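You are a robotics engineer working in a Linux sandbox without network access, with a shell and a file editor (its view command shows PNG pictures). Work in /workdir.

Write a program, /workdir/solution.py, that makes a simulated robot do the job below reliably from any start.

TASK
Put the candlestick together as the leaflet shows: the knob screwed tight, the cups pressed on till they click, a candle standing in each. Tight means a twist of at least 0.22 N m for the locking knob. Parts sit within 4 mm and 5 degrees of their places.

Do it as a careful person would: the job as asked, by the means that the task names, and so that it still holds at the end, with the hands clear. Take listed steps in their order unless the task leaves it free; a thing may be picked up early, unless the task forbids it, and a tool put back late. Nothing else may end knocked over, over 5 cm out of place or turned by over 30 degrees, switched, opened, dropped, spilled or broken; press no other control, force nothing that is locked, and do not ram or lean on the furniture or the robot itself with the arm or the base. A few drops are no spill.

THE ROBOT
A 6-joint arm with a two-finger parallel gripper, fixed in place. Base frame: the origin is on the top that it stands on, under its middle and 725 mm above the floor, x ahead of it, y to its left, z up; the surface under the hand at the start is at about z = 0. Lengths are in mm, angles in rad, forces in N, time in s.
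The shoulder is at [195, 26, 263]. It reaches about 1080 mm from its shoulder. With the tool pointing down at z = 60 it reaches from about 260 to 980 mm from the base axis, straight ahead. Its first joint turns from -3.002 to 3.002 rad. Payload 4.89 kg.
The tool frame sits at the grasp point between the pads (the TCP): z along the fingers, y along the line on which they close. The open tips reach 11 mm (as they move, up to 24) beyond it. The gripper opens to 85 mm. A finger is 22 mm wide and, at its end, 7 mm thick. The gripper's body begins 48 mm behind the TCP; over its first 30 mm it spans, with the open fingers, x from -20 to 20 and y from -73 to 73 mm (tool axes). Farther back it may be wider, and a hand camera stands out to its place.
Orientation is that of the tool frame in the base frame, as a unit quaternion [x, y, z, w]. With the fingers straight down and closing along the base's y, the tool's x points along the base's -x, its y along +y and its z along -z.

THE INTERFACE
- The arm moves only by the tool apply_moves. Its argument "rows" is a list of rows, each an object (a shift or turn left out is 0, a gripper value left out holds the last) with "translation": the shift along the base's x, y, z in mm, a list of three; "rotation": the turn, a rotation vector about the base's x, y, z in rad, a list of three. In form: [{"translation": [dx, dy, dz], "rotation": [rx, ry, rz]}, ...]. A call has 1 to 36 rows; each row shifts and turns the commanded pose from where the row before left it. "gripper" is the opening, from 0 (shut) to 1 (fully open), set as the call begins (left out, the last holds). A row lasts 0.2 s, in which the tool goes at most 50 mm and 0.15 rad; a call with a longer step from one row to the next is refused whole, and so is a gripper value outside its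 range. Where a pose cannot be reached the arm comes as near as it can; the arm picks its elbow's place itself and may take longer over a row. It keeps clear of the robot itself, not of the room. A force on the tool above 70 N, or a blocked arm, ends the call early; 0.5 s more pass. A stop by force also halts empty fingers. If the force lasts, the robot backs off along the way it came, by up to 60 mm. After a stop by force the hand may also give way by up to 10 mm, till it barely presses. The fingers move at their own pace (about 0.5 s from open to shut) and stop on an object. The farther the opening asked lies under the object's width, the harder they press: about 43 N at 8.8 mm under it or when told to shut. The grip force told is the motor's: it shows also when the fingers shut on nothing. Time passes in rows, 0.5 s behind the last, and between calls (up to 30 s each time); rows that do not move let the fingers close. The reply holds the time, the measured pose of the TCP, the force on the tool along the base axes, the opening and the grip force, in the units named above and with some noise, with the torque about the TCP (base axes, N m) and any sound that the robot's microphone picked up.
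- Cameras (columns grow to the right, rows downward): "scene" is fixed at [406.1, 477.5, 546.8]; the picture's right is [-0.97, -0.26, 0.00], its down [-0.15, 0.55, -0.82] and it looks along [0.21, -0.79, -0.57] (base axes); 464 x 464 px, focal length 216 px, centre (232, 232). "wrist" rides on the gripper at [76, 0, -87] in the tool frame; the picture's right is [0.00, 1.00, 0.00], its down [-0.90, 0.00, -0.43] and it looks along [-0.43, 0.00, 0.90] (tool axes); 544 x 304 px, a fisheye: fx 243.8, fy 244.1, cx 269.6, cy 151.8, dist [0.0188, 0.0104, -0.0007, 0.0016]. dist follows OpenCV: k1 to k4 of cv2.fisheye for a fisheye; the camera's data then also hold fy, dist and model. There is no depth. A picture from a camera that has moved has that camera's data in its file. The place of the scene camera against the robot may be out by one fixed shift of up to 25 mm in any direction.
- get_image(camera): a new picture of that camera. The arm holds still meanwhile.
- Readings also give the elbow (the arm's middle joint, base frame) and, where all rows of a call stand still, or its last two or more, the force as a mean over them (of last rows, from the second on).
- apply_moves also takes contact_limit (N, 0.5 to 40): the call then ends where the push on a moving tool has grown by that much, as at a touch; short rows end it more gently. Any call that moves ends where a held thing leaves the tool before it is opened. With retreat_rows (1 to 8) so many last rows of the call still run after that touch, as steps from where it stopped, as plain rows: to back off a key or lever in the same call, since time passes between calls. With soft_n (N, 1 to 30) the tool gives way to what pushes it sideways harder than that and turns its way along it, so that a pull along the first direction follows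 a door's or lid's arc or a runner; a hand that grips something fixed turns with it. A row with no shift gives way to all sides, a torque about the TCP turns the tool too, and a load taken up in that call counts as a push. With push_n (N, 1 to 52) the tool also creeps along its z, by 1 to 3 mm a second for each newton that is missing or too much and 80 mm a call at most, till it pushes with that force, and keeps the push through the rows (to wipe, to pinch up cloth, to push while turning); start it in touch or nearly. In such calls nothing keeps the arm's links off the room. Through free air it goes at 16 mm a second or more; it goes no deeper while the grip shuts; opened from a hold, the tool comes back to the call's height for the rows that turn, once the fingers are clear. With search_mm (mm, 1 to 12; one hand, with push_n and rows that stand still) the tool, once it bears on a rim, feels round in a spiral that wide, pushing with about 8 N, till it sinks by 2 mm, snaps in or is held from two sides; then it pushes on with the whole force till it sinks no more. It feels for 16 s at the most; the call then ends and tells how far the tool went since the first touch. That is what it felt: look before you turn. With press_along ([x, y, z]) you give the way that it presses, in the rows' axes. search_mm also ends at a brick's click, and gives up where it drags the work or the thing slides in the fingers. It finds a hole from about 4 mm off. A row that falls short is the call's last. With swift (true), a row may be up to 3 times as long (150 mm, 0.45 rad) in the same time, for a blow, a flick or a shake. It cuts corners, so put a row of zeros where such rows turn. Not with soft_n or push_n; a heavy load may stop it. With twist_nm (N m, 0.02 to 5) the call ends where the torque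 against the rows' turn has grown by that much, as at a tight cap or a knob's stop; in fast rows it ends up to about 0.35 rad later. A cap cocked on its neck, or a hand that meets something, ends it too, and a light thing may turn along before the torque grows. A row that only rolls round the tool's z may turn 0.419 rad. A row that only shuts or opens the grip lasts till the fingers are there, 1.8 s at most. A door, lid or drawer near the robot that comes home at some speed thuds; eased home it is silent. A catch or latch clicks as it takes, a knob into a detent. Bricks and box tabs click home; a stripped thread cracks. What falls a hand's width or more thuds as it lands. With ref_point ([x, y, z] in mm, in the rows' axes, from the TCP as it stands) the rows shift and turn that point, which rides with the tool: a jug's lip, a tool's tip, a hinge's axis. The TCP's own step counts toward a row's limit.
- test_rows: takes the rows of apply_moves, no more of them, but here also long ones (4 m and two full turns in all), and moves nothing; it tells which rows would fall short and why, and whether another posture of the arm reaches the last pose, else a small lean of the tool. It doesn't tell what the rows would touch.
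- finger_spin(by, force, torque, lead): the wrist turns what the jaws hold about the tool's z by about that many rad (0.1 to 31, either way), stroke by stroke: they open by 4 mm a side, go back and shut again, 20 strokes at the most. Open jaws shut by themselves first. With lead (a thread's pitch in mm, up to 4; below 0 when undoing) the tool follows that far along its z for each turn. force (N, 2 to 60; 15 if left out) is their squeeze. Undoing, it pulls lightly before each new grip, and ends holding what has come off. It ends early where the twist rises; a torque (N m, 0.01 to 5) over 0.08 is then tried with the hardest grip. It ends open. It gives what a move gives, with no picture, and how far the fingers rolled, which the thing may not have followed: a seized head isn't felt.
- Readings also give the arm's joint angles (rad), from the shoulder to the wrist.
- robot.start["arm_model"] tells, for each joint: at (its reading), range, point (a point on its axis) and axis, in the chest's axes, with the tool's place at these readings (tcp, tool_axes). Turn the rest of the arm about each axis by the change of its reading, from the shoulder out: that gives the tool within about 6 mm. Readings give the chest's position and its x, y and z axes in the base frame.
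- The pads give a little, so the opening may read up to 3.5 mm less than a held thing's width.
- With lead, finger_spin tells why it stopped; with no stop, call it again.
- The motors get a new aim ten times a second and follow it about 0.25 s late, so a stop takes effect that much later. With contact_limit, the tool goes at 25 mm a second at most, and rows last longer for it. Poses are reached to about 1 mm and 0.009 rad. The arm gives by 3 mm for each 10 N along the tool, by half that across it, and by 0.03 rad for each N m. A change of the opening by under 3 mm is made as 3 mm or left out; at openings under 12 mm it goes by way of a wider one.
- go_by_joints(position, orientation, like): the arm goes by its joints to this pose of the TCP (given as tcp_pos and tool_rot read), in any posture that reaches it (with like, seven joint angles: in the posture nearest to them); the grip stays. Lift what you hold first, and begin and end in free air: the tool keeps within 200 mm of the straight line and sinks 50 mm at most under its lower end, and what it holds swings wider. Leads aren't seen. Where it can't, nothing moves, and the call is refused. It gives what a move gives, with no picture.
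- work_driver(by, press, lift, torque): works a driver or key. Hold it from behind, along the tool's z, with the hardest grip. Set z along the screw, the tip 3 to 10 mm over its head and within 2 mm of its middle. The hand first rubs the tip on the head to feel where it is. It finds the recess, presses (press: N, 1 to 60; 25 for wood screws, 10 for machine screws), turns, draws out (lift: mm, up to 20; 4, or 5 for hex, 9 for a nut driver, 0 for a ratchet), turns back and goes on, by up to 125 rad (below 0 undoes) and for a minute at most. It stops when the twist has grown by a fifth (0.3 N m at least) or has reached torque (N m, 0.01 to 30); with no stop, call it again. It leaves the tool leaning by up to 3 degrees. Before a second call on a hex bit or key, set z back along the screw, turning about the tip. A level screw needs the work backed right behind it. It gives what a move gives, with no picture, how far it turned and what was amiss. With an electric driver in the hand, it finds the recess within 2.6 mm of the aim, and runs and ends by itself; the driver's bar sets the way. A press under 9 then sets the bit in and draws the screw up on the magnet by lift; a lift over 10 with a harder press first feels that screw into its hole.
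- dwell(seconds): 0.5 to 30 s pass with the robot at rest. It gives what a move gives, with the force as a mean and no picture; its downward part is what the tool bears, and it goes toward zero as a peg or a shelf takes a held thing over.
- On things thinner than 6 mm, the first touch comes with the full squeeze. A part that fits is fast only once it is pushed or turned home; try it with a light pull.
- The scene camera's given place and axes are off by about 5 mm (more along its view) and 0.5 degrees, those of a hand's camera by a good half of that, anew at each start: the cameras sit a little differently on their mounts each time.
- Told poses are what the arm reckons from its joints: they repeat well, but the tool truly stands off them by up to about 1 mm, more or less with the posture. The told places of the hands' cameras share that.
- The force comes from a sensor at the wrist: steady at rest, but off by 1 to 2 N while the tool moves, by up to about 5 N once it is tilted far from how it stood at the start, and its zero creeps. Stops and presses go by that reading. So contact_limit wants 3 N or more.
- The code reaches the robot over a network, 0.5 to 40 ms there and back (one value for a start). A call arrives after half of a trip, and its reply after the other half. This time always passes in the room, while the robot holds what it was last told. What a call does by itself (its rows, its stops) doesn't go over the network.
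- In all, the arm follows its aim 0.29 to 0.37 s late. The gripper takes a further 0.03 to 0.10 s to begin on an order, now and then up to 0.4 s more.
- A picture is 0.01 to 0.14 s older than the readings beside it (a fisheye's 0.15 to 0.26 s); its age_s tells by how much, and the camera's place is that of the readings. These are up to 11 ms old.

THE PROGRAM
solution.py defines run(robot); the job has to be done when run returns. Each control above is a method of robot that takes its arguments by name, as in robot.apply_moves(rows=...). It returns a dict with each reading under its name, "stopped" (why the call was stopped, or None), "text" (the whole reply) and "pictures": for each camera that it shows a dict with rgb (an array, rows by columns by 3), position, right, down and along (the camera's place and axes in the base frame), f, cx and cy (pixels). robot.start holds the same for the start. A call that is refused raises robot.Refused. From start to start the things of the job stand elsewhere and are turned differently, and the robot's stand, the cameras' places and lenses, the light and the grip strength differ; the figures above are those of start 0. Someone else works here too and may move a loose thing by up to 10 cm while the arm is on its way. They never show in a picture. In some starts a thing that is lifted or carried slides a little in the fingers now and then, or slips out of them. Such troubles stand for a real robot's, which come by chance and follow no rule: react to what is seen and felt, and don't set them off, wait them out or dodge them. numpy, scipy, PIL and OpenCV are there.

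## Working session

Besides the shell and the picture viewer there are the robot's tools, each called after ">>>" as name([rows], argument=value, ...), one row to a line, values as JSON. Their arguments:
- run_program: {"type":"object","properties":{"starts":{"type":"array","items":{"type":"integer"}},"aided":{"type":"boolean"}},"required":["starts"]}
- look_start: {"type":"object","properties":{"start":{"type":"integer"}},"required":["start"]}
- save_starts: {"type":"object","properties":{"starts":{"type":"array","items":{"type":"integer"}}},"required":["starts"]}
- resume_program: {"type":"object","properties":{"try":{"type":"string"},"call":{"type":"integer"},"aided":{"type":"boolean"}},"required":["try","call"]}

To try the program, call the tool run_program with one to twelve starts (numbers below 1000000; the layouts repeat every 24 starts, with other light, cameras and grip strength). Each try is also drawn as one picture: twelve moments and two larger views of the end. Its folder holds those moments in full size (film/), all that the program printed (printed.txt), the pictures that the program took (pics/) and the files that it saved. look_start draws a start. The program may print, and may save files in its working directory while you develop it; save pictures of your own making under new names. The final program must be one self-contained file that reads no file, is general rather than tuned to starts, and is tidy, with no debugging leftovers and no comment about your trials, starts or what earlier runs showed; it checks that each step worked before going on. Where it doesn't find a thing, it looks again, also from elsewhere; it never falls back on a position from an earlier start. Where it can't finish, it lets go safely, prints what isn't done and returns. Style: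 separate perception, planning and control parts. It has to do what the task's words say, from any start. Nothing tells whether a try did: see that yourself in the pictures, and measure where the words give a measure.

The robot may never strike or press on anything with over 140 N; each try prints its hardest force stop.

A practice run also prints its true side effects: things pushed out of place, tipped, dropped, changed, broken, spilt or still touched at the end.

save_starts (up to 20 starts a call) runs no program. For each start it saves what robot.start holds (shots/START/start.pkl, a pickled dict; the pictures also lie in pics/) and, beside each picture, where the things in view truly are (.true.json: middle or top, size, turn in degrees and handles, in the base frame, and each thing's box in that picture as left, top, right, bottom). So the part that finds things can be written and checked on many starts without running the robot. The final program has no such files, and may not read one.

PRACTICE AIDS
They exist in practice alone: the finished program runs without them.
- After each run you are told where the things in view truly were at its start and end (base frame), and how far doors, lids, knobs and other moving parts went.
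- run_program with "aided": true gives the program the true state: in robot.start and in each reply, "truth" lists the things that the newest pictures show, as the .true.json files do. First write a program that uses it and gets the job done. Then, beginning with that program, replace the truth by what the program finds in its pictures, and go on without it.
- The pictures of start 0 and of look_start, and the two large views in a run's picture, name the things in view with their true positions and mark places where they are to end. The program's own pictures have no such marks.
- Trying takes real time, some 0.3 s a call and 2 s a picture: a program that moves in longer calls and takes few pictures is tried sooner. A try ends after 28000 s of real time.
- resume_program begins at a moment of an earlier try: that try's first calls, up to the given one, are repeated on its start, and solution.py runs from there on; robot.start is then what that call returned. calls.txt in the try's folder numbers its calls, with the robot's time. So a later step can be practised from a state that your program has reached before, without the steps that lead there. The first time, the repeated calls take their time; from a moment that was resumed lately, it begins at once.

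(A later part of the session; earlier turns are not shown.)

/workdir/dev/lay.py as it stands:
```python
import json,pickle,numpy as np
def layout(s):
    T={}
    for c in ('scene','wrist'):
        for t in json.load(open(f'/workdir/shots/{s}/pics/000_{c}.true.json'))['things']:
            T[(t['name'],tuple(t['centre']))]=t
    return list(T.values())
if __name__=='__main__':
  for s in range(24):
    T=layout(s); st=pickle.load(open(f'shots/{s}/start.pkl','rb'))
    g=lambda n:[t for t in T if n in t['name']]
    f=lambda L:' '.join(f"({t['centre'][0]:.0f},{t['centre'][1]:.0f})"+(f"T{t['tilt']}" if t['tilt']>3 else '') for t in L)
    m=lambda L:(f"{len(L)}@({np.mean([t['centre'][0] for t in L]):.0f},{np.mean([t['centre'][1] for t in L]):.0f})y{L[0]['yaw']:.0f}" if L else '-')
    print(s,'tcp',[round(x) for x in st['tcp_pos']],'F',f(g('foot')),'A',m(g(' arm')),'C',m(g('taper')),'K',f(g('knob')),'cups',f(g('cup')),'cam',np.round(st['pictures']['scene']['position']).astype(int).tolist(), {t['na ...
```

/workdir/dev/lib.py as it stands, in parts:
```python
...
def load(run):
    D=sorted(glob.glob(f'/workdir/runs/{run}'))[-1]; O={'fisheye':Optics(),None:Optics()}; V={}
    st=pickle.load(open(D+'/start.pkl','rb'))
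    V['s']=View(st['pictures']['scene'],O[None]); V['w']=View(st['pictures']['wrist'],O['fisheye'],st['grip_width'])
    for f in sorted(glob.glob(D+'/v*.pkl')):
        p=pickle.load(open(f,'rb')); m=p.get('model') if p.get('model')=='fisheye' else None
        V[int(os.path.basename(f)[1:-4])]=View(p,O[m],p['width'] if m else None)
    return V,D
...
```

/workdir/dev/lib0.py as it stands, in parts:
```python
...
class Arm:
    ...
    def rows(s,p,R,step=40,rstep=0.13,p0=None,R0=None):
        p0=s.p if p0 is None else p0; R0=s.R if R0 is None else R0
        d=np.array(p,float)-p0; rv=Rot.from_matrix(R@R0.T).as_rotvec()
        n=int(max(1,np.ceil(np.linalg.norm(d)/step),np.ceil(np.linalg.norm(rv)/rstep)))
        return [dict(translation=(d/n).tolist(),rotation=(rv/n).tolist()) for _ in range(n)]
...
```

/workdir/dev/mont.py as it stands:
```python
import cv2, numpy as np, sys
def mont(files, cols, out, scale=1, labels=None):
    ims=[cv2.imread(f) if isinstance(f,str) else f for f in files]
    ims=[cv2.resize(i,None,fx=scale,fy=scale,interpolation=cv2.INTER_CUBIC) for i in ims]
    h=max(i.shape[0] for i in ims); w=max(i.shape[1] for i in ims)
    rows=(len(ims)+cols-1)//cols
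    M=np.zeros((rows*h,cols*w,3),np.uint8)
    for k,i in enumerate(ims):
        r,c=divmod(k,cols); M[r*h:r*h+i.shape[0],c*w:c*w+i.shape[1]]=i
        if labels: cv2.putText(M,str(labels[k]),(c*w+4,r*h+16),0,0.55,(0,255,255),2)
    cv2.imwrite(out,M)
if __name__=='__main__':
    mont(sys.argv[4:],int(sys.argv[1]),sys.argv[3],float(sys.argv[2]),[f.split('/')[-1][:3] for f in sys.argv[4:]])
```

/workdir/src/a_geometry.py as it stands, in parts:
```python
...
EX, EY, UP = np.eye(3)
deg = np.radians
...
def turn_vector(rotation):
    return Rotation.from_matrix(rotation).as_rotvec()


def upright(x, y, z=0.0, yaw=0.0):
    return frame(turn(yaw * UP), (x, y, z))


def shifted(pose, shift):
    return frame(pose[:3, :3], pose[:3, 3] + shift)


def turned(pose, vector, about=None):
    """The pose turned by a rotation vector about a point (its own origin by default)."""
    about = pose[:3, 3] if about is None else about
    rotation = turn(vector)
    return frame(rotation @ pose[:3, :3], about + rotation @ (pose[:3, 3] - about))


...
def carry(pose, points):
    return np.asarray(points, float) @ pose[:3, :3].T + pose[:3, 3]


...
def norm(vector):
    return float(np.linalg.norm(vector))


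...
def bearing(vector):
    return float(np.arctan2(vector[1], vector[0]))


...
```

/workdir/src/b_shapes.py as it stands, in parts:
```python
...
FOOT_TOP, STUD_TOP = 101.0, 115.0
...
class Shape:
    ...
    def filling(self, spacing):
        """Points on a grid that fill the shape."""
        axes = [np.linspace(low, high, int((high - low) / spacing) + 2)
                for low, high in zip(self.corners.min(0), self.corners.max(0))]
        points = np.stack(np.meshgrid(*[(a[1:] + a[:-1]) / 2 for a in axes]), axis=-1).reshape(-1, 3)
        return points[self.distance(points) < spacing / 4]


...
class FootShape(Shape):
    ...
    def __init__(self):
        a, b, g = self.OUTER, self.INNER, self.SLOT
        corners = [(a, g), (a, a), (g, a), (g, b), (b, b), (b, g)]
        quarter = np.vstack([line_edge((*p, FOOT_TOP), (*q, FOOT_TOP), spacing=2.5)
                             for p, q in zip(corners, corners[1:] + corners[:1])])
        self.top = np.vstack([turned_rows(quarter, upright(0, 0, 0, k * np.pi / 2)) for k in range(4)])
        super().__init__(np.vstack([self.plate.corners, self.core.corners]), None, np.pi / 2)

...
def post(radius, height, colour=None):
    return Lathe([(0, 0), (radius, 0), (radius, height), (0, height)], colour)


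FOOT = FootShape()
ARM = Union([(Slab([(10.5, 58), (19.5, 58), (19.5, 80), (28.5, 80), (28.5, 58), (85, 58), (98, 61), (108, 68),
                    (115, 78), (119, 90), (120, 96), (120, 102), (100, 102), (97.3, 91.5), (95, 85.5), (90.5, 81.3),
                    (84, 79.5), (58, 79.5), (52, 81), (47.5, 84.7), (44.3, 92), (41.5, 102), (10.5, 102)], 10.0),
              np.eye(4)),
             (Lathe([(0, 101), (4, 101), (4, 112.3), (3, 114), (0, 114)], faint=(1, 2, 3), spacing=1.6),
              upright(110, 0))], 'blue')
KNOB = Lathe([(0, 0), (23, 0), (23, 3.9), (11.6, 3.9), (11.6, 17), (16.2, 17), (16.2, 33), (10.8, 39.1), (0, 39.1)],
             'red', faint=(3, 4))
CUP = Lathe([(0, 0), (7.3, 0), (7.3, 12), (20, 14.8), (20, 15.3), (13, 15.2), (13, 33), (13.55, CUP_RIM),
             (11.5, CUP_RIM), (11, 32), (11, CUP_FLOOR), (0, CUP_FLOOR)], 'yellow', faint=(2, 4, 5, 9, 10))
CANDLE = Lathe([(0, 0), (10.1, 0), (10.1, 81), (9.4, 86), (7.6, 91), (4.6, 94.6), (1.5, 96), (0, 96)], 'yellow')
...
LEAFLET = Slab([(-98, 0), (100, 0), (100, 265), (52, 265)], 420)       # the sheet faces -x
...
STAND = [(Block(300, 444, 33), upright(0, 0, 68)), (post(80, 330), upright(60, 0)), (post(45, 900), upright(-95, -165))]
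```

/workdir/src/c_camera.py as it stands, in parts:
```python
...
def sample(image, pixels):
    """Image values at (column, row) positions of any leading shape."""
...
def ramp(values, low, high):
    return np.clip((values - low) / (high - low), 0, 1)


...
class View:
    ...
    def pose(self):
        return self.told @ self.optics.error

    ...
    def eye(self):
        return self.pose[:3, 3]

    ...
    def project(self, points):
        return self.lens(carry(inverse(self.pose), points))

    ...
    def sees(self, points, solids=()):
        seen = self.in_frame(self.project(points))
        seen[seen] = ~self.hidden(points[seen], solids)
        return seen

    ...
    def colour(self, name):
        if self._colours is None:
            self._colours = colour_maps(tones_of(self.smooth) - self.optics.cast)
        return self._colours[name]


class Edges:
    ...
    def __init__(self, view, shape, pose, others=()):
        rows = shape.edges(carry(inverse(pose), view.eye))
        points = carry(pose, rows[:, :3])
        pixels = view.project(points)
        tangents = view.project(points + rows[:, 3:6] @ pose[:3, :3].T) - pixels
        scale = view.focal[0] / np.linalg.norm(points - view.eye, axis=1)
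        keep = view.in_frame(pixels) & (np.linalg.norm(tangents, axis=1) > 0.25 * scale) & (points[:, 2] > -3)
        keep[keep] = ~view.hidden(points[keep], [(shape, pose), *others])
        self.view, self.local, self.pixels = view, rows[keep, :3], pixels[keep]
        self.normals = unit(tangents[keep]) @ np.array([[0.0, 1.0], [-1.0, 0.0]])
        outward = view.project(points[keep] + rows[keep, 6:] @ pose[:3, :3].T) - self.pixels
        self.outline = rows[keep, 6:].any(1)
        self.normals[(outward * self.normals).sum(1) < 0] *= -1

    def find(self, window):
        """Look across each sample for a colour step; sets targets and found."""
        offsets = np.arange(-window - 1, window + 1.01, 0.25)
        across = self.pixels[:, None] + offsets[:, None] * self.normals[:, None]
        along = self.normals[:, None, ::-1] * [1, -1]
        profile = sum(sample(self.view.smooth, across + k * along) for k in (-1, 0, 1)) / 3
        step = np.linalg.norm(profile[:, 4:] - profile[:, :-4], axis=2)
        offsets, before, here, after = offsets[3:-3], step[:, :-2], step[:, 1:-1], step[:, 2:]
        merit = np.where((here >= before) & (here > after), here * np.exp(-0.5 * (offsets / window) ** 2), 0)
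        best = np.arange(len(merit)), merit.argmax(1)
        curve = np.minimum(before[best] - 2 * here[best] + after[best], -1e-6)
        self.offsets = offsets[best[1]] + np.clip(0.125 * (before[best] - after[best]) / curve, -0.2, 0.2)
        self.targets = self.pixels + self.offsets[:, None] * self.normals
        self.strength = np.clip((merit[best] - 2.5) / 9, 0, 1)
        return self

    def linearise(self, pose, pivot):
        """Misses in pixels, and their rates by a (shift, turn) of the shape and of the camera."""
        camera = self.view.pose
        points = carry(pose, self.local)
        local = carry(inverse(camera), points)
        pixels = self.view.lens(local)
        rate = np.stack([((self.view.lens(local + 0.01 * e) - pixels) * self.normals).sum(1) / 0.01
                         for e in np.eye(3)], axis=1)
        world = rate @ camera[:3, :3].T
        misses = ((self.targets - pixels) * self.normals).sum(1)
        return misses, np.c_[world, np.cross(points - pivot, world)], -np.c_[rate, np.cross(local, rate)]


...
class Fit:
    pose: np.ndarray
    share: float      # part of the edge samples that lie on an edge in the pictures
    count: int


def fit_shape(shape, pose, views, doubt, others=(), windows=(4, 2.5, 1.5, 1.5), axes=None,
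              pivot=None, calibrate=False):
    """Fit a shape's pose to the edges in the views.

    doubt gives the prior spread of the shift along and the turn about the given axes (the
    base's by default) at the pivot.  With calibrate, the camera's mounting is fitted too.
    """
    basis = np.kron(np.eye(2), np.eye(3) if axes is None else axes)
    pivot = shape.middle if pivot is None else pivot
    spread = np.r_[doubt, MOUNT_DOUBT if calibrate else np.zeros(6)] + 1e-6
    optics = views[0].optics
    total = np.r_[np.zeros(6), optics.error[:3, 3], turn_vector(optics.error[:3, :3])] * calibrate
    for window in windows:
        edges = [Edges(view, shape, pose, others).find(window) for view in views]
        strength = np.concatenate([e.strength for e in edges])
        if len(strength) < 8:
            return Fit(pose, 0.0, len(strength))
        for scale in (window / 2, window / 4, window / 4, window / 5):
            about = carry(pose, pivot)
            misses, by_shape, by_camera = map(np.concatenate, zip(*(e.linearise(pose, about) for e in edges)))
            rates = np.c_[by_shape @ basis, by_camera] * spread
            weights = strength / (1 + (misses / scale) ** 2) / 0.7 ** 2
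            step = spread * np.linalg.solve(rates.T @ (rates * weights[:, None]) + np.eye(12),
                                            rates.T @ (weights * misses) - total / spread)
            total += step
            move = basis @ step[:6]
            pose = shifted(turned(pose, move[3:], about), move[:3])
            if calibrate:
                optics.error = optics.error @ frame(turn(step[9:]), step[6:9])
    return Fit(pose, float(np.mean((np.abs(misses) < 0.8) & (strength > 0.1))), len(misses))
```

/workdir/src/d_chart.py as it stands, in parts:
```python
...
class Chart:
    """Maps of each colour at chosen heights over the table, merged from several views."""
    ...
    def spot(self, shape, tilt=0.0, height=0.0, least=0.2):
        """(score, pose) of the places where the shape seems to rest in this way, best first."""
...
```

```bash
cd /workdir; python - <<'E'
b=open('src/b_shapes.py').read()
b=b.replace("self.core.corners]), None, np.pi / 2)","self.core.corners]), 'black', np.pi / 2)")
open('src/b_shapes.py','w').write(b)
c=open('src/c_camera.py').read()
c=c.replace("        self.view, self.local, self.pixels = view, rows[keep, :3], pixels[keep]\n","        self.view, self.colour, self.local, self.pixels = view, shape.colour, rows[keep, :3], pixels[keep]\n")
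c=c.replace('''        offsets, before, here, after = offsets[3:-3], step[:, :-2], step[:, 1:-1], step[:, 2:]
        merit = np.where((here >= before) & (here > after), here * np.exp(-0.5 * (offsets / window) ** 2), 0)
        best = np.arange(len(merit)), merit.argmax(1)
''','''        offsets, before, here, after = offsets[3:-3], step[:, :-2], step[:, 1:-1], step[:, 2:]
        merit = np.where((here >= before) & (here > after), here * np.exp(-0.5 * (offsets / window) ** 2), 0)
        inner, outer = (sample(self.view.colour(self.colour), across[:, 3:-3] + k * self.normals[:, None]) for k in (-2, 2))
        ending = self.outline[:, None] * np.maximum(inner - outer, 0) * (window > 2.5)
        best = np.arange(len(merit)), (merit * (1 + 3 * ending)).argmax(1)
''')
c=c.replace('''    share: float      # part of the edge samples that lie on an edge in the pictures
    count: int
''','''    quality: float    # the share of edge samples that lie on an edge, lessened where the colour is wrong


def tint(shape, pose, views, others):
    """How much of what can be seen of the shape has its colour."""
    points = shape.filling(max(3, round(shape.reach / 10)))
    points = carry(pose, points[::len(points) // 150 + 1])
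    values = np.concatenate([sample(view.colour(shape.colour), view.project(points[view.sees(points, others)]))
                             for view in views])
    return float(values.sum() / (len(values) + 1))
''')
c=c.replace("return Fit(pose, 0.0, len(strength))","return Fit(pose, 0.0)")
c=c.replace('''    return Fit(pose, float(np.mean((np.abs(misses) < 0.8) & (strength > 0.1))), len(misses))
''','''    share = np.sum((np.abs(misses) < 0.8) & (strength > 0.1)) / (len(misses) + 4)
    return Fit(pose, float(share * ramp(tint(shape, pose, views, others), 0.05, 0.4)))


def best_fit(shape, guesses, views, doubt, others=(), windows=(8, 5, 3, 2), **options):
    """Try each guess, and polish those that come out best."""
    fits = sorted((fit_shape(shape, guess, views, doubt, others, windows, **options) for guess in guesses),
                  key=lambda fit: -fit.quality)
    return max((fit_shape(shape, fit.pose, views, doubt, others, (2.5, 1.5, 1.5), **options) for fit in fits[:3]),
               key=lambda fit: fit.quality)


def calibrate_on_foot(views, guess):
    """Fit the hand camera's mounting, and the foot's pose, to views of the foot from several sides."""
    plate = fit_shape(FOOT.plate, guess, views, [10, 10, 0.5, 0, 0, 0], [(post(40, FOOT_TOP), guess)],
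                      (20, 14, 8, 5, 3, 2), calibrate=True)
    guesses = [turned(plate.pose, deg(yaw) * UP) for yaw in range(0, 90, 9)]
    rough = best_fit(FOOT, guesses, views, [2, 2, 1, 0, 0, 0.1], windows=(6, 4, 3))
    return fit_shape(FOOT, rough.pose, views, [3, 3, 1, 0, 0, 0.1], windows=(6, 4, 3, 2, 1.5, 1.5), calibrate=True)
''')
open('src/c_camera.py','w').write(c)
E
cat > dev/t8.py <<'E'
from lib import *
for run in sys.argv[1:]:
    V,D=load(run); T=pickle.load(open(D+'/truth.pkl','rb')); st=pickle.load(open(D+'/start.pkl','rb'))
    O=V[2].optics; _,O.cast,_,leaf=pickle.load(open(D+'/cal.pkl','rb')); e=[t for t in T if 'foot' in t['name']][0]
    for off in ((10,-8),(-12,5)):
        O.error=np.eye(4); t0=time.time()
        g=calibrate_on_foot([V[13],V[15],V[17]],upright(*(np.array(e['centre'][:2])+off)))
        print(run,round(g.quality,2),g.pose[:3,3]-[*e['centre'][:2],0],round((np.degrees(bearing(g.pose[:3,0]))-e['yaw']+45)%90-45,1),O.error[:3,3],np.degrees(turn_vector(O.error[:3,:3])),round(tint(FOOT,g.pose,[V[13],V[15],V[17]],()),2),round(time.time()-t0,1))
    pickle.dump((O.error,O.cast,g.pose,leaf),open(D+'/cal.pkl','wb'))
E
cat > dev/par.sh <<'E'
#!/bin/bash
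cd /workdir/dev; (python $1 011_start1 011_start4 011_start10 012_start0 012_start3 012_start5 > /tmp/o1 2>&1 &  python $1 012_start6 012_start8 012_start12 012_start20 012_start22 > /tmp/o2 2>&1; wait); cat /tmp/o1 /tmp/o2
E
chmod +x dev/par.sh; export OMP_NUM_THREADS=1; dev/par.sh t8.py
```

```text
011_start1 0.52 [-0.15  0.29 -1.04] 0.5 [-0.06  1.02  2.6 ] [0.04 0.29 0.08] 0.24 1.4
011_start1 0.52 [-0.15  0.28 -1.06] 0.5 [-0.08  0.99  2.62] [0.03 0.3  0.07] 0.24 1.4
011_start4 0.55 [ 0.22 -0.56 -0.59] 0.3 [-0.38  0.4  -1.32] [-0.21  0.11 -0.  ] 0.25 1.3
011_start4 0.55 [ 0.21 -0.56 -0.56] 0.2 [-0.36  0.4  -1.36] [-0.22  0.1   0.01] 0.25 1.3
011_start10 0.54 [ 0.62 -0.56 -1.47] 0.1 [ 2.41  1.55 -7.27] [ 0.28  0.27 -0.08] 0.25 1.0
011_start10 0.55 [ 0.59 -0.59 -1.25] 0.1 [ 2.44  1.57 -7.51] [ 0.27  0.26 -0.06] 0.25 1.0
012_start0 0.45 [-0.11  0.35 -0.28] -0.3 [-2.13  1.88 -4.47] [ 0.08 -0.04  0.17] 0.21 1.4
012_start0 0.44 [-0.11  0.35 -0.28] -0.3 [-2.14  1.89 -4.46] [ 0.08 -0.03  0.16] 0.21 1.4
012_start3 0.35 [-0.17 -0.1  -1.15] -0.2 [-0.22  2.39 -4.46] [ 0.16  0.15 -0.16] 0.18 1.3
012_start3 0.35 [-0.18 -0.09 -1.11] -0.2 [-0.25  2.36 -4.48] [ 0.15  0.17 -0.2 ] 0.18 1.4
012_start5 0.6 [-0.04 -0.41 -0.51] 0.5 [-2.05 -1.72  1.04] [-0.05  0.04 -0.3 ] 0.27 1.4
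012_start5 0.6 [-0.06 -0.4  -0.52] 0.5 [-2.09 -1.73  1.02] [-0.05  0.05 -0.32] 0.27 1.4
012_start6 0.51 [ 0.18 -0.08 -1.13] -0.3 [-1.8   0.54 -4.57] [-0.2   0.1  -0.03] 0.24 1.4
012_start6 0.51 [ 0.18 -0.09 -1.12] -0.3 [-1.79  0.55 -4.58] [-0.2   0.1  -0.04] 0.24 1.3
012_start8 0.5 [ 1.24  1.23 -0.8 ] 0.4 [-1.03  2.02 -4.05] [0.21 0.3  0.13] 0.24 1.3
012_start8 0.51 [ 1.24  1.23 -0.81] 0.4 [-1.02  2.02 -4.04] [0.21 0.3  0.14] 0.24 1.3
012_start12 0.52 [ 0.65 -0.04 -0.29] -0.2 [ 2.59  3.08 -0.89] [-0.03 -0.02  0.32] 0.24 1.4
012_start12 0.52 [ 0.65 -0.04 -0.3 ] -0.2 [ 2.6   3.09 -0.87] [-0.03 -0.03  0.32] 0.24 1.3
012_start20 0.51 [ 0.61 -0.44 -0.67] 0.2 [-0.76  0.32  2.3 ] [ 0.22 -0.19 -0.16] 0.25 1.4
012_start20 0.51 [ 0.61 -0.43 -0.64] 0.2 [-0.76  0.34  2.26] [ 0.22 -0.18 -0.17] 0.25 1.4
012_start22 0.5 [-0.8   1.28  0.5 ] -0.4 [-1.93  3.05 -4.05] [0.12 0.21 0.04] 0.24 1.3
012_start22 0.5 [-0.8   1.28  0.52] -0.4 [-1.94  3.04 -4.07] [0.12 0.22 0.04] 0.24 1.4
```

```bash
cd /workdir; python - <<'E'
c=open('src/c_camera.py').read()
i=c.index('def tint('); j=c.index('def fit_shape(')
c=c[:i]+c[j:]
c=c.replace('''    def linearise(self''','''    def tints(self):
        """How much the picture has the shape's colour just inside its outline."""
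        return sample(self.view.colour(self.colour), (self.pixels - 1.8 * self.normals)[self.outline])

    def linearise(self''')
c=c.replace('''    return Fit(pose, float(share * ramp(tint(shape, pose, views, others), 0.05, 0.4)))''','''    tints = np.concatenate([e.tints() for e in edges])
    return Fit(pose, float(share * ramp(tints.sum() / (len(tints) + 1), 0.05, 0.35)))''')
c=c.replace("guess, views, [10, 10, 0.5, 0, 0, 0]","guess, views, [10, 10, 0.3, 0, 0, 0]").replace("views, [3, 3, 1, 0, 0, 0.1], windows=(6, 4, 3, 2, 1.5, 1.5)","views, [3, 3, 0.3, 0, 0, 0.1], windows=(6, 4, 3, 2, 1.5, 1.5)").replace("[2, 2, 1, 0, 0, 0.1]","[2, 2, 0.1, 0, 0, 0.1]")
open('src/c_camera.py','w').write(c)
E
sed -i 's/round(tint(FOOT[^)]*)),2),//; s/for off in ((10,-8),(-12,5))/for off in ((10,-8),)/' dev/t8.py; export OMP_NUM_THREADS=1; dev/par.sh t8.py
cat > dev/t9.py <<'E'
from lib import *
def nearest(views,p,solids,n=3):
    vs=[v for v in views if v.sees(p[None],solids)[0]]
    return sorted(vs,key=lambda v:norm(v.eye-p))[:n]
for run in sys.argv[1:]:
    V,D=load(run); T=pickle.load(open(D+'/truth.pkl','rb'))
    O=V[2].optics; O.error,O.cast,foot,leaf=pickle.load(open(D+'/cal.pkl','rb'))
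    W=[V[k] for k in (2,4,7,9,11,13,15,17)]; S=STAND+[(LEAFLET,leaf),(FOOT,foot)]; ch=Chart(W,S); print(run)
    for name,shape,h,n in (('candlestick arm',ARM,12,6),('taper candle',CANDLE,6,6),('locking knob',KNOB,0,2),('candle cup',CUP,0,6)):
        out=[]; t0=time.time()
        for s,p in ch.spot(shape,height=h,least=0.2)[:n+(3 if shape is CUP else 0)]:
            m=carry(p,shape.middle); vs=nearest(W,m,S)
            if not vs: continue
            G=[p,turned(p,np.pi*UP,m)] if shape is ARM else [p,shifted(p,14*UP)] if shape is CUP else [p]
            f=best_fit(shape,G,vs,[6,6,.3,0,0,.1*(shape is ARM)],S,windows=(5,3,2)); m=carry(f.pose,shape.middle)
            e=min([t for t in T if t['name']==name],key=lambda t:norm(m[:2]-t['centre'][:2]))
            out.append(f"{s:.2f} q{f.quality:.2f} e{norm(m-e['centre']):.0f}"+(f"/{(np.degrees(bearing(f.pose[:3,0]))-e['yaw']+180)%360-180:.0f}" if shape is ARM else '')+('T' if e['tilt'] else ''))
        print(f'  {name[-4:]} {time.time()-t0:.0f}s',' | '.join(out))
E
dev/par.sh t9.py
```

```text
011_start1 0.95 [-0.2   0.32 -0.76] 0.5 [-0.15  1.14  2.31] [0.04 0.31 0.07] 1.4
011_start4 0.96 [ 0.18 -0.56 -0.3 ] 0.2 [-0.35  0.56 -1.59] [-0.2   0.1   0.02] 1.3
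011_start10 0.97 [ 0.48 -0.68 -0.33] 0.1 [ 2.43  1.86 -8.37] [ 0.27  0.27 -0.08] 0.9
012_start0 0.97 [-0.1   0.35 -0.37] -0.3 [-2.11  1.83 -4.39] [ 0.07 -0.04  0.18] 1.4
012_start3 0.86 [-0.21 -0.09 -0.89] -0.2 [-0.24  2.46 -4.69] [ 0.15  0.16 -0.18] 1.4
012_start5 0.95 [-0.07 -0.38 -0.2 ] 0.5 [-2.03 -1.52  0.73] [-0.02  0.03 -0.3 ] 1.3
012_start6 0.93 [ 0.12 -0.15 -0.67] -0.2 [-1.86  0.72 -5.06] [-0.2   0.11 -0.05] 1.4
012_start8 0.94 [ 1.22  1.22 -0.65] 0.4 [-1.03  2.09 -4.21] [0.21 0.3  0.13] 1.4
012_start12 0.94 [ 0.65 -0.04 -0.3 ] -0.2 [ 2.58  3.09 -0.88] [-0.03 -0.02  0.32] 1.3
012_start20 0.92 [ 0.6  -0.45 -0.53] 0.2 [-0.78  0.39  2.16] [ 0.22 -0.18 -0.16] 1.4
012_start22 0.94 [-0.76  1.3   0.26] -0.5 [-1.9   2.98 -3.82] [0.13 0.2  0.07] 1.4
011_start1
   arm 6s 0.54 q0.76 e1/-0 | 0.48 q0.80 e1/-0 | 0.45 q0.64 e1/0 | 0.45 q0.73 e1/-0 | 0.41 q0.30 e45/96 | 0.40 q0.31 e42/94
  ndle 1s 0.69 q0.69 e1 | 0.67 q0.69 e1 | 0.67 q0.66 e1 | 0.61 q0.61 e0 | 0.38 q0.41 e118 | 0.36 q0.38 e241
  knob 1s 0.60 q0.74 e1
   cup 3s 0.81 q0.77 e2 | 0.72 q0.67 e1 | 0.60 q0.42 e152 | 0.52 q0.53 e117 | 0.50 q0.40 e97 | 0.50 q0.43 e7T | 0.47 q0.66 e1 | 0.47 q0.41 e192 | 0.39 q0.36 e197T
011_start4
   arm 6s 0.50 q0.73 e1/0 | 0.49 q0.79 e1/0 | 0.49 q0.77 e1/0 | 0.48 q0.83 e1/-0 | 0.29 q0.22 e73/177 | 0.29 q0.25 e71/-13
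  ndle 1s 0.66 q0.71 e0 | 0.64 q0.68 e0 | 0.57 q0.64 e1 | 0.52 q0.66 e0 | 0.30 q0.38 e198 | 0.29 q0.36 e90
  knob 0s 0.74 q0.85 e2
   cup 3s 0.70 q0.66 e2 | 0.70 q0.58 e1 | 0.69 q0.59 e2 | 0.55 q0.43 e65T | 0.55 q0.43 e102T | 0.54 q0.41 e12T | 0.52 q0.44 e80 | 0.43 q0.40 e56T
011_start10
   arm 5s 0.52 q0.67 e2/-0 | 0.51 q0.76 e1/-0 | 0.50 q0.74 e1/-0 | 0.48 q0.76 e2/-0 | 0.31 q0.15 e71/-10 | 0.28 q0.36 e42/-87
  ndle 1s 0.65 q0.72 e2 | 0.55 q0.80 e2 | 0.48 q0.66 e1 | 0.46 q0.38 e102 | 0.43 q0.67 e3 | 0.40 q0.47 e123
  knob 1s 0.79 q0.83 e1
   cup 2s 0.86 q0.55 e1 | 0.75 q0.46 e15T | 0.73 q0.47 e2 | 0.64 q0.45 e133T | 0.55 q0.54 e6T | 0.55 q0.46 e121 | 0.47 q0.42 e98 | 0.38 q0.50 e90
012_start0
   arm 5s 0.54 q0.72 e1/-0 | 0.48 q0.74 e1/-0 | 0.47 q0.82 e1/0 | 0.45 q0.75 e1/0 | 0.31 q0.41 e45/-85 | 0.29 q0.18 e73/-10
  ndle 1s 0.55 q0.67 e1 | 0.54 q0.74 e1 | 0.53 q0.75 e1 | 0.52 q0.73 e1 | 0.31 q0.41 e243 | 0.29 q0.24 e166
  knob 0s 0.83 q0.85 e1
   cup 3s 0.75 q0.65 e1 | 0.75 q0.54 e3 | 0.62 q0.68 e1 | 0.56 q0.65 e1 | 0.49 q0.42 e130 | 0.49 q0.48 e174 | 0.48 q0.49 e166 | 0.46 q0.39 e107
012_start3
   arm 5s 0.53 q0.74 e1/-0 | 0.47 q0.67 e2/-0 | 0.43 q0.64 e1/-0 | 0.42 q0.25 e39/89 | 0.42 q0.70 e1/-1 | 0.38 q0.26 e41/-93
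  ndle 1s 0.66 q0.65 e1 | 0.58 q0.60 e1 | 0.55 q0.56 e1 | 0.53 q0.56 e1 | 0.49 q0.48 e137 | 0.34 q0.33 e223
  knob 0s 0.83 q0.76 e1
   cup 3s 0.84 q0.51 e14 | 0.75 q0.54 e4 | 0.75 q0.47 e17 | 0.45 q0.38 e139 | 0.44 q0.28 e158 | 0.43 q0.35 e167 | 0.42 q0.64 e1 | 0.38 q0.39 e145
012_start5
   arm 7s 0.50 q0.75 e2/0 | 0.44 q0.62 e3/0 | 0.43 q0.72 e2/-0 | 0.41 q0.66 e2/0 | 0.40 q0.33 e50/91 | 0.38 q0.32 e51/90
  ndle 1s 0.65 q0.64 e0 | 0.57 q0.59 e1 | 0.53 q0.61 e2 | 0.53 q0.66 e1 | 0.37 q0.23 e277 | 0.34 q0.32 e108
  knob 1s 0.67 q0.75 e4
   cup 3s 0.74 q0.61 e1 | 0.73 q0.56 e1 | 0.55 q0.60 e1 | 0.53 q0.34 e170 | 0.49 q0.37 e6T | 0.47 q0.36 e116 | 0.44 q0.35 e138 | 0.39 q0.30 e210
012_start6
   arm 6s 0.53 q0.79 e1/-0 | 0.49 q0.75 e1/-0 | 0.48 q0.76 e1/-0 | 0.47 q0.81 e1/-0 | 0.34 q0.25 e61/-156 | 0.30 q0.37 e44/-101
  ndle 1s 0.75 q0.73 e0 | 0.73 q0.63 e0 | 0.72 q0.74 e0 | 0.65 q0.68 e0 | 0.36 q0.46 e120 | 0.35 q0.37 e113
  knob 1s 0.81 q0.86 e1
   cup 2s 0.78 q0.67 e1 | 0.77 q0.54 e0 | 0.67 q0.43 e121 | 0.67 q0.47 e113 | 0.56 q0.44 e8T | 0.55 q0.35 e142 | 0.48 q0.38 e182 | 0.40 q0.65 e1
012_start8
   arm 5s 0.56 q0.76 e1/0 | 0.48 q0.79 e1/1 | 0.46 q0.77 e1/1 | 0.45 q0.80 e2/0 | 0.32 q0.41 e51/91 | 0.32 q0.47 e50/92
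  ndle 1s 0.64 q0.76 e1 | 0.63 q0.68 e2 | 0.62 q0.72 e1 | 0.58 q0.71 e1 | 0.50 q0.51 e103 | 0.28 q0.40 e175
  knob 0s 0.81 q0.83 e2
   cup 2s 0.80 q0.55 e1 | 0.74 q0.63 e1 | 0.60 q0.64 e1 | 0.59 q0.41 e214 | 0.58 q0.47 e172 | 0.57 q0.66 e1 | 0.54 q0.35 e111 | 0.50 q0.46 e164
012_start12
   arm 7s 0.56 q0.79 e1/-0 | 0.50 q0.81 e1/-0 | 0.45 q0.71 e2/-0 | 0.44 q0.67 e1/-0 | 0.38 q0.37 e38/-77 | 0.36 q0.29 e41/99
  ndle 1s 0.61 q0.67 e2 | 0.60 q0.58 e2 | 0.52 q0.64 e3 | 0.51 q0.63 e2 | 0.31 q0.37 e88 | 0.24 q0.27 e100
  knob 0s 0.81 q0.76 e1
   cup 4s 0.70 q0.68 e1 | 0.59 q0.69 e3 | 0.49 q0.61 e2 | 0.49 q0.69 e2 | 0.42 q0.36 e151 | 0.39 q0.37 e119 | 0.34 q0.40 e104 | 0.34 q0.41 e84 | 0.24 q0.46 e40
012_start20
   arm 5s 0.52 q0.80 e1/0 | 0.51 q0.75 e1/0 | 0.48 q0.67 e1/0 | 0.47 q0.74 e0/0 | 0.37 q0.35 e43/99 | 0.37 q0.37 e44/97
  ndle 1s 0.75 q0.76 e1 | 0.74 q0.82 e1 | 0.70 q0.75 e0 | 0.70 q0.79 e0 | 0.38 q0.41 e101 | 0.32 q0.46 e112
  knob 0s 0.79 q0.86 e1
   cup 3s 0.84 q0.59 e1 | 0.80 q0.64 e1 | 0.76 q0.62 e1 | 0.70 q0.63 e1 | 0.48 q0.41 e97 | 0.46 q0.40 e146 | 0.45 q0.43 e101 | 0.41 q0.39 e137
012_start22
   arm 5s 0.50 q0.67 e1/-0 | 0.48 q0.66 e1/-0 | 0.46 q0.69 e1/-0 | 0.45 q0.72 e2/0 | 0.38 q0.32 e38/-94 | 0.35 q0.32 e44/-91
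  ndle 1s 0.79 q0.71 e1 | 0.78 q0.77 e2 | 0.70 q0.62 e1 | 0.66 q0.68 e1 | 0.40 q0.55 e132 | 0.32 q0.52 e244
  knob 1s 0.73 q0.79 e1
   cup 3s 0.81 q0.58 e1 | 0.80 q0.59 e2 | 0.73 q0.56 e1 | 0.72 q0.59 e2 | 0.54 q0.36 e122 | 0.50 q0.36 e137 | 0.49 q0.28 e170 | 0.49 q0.42 e86
```

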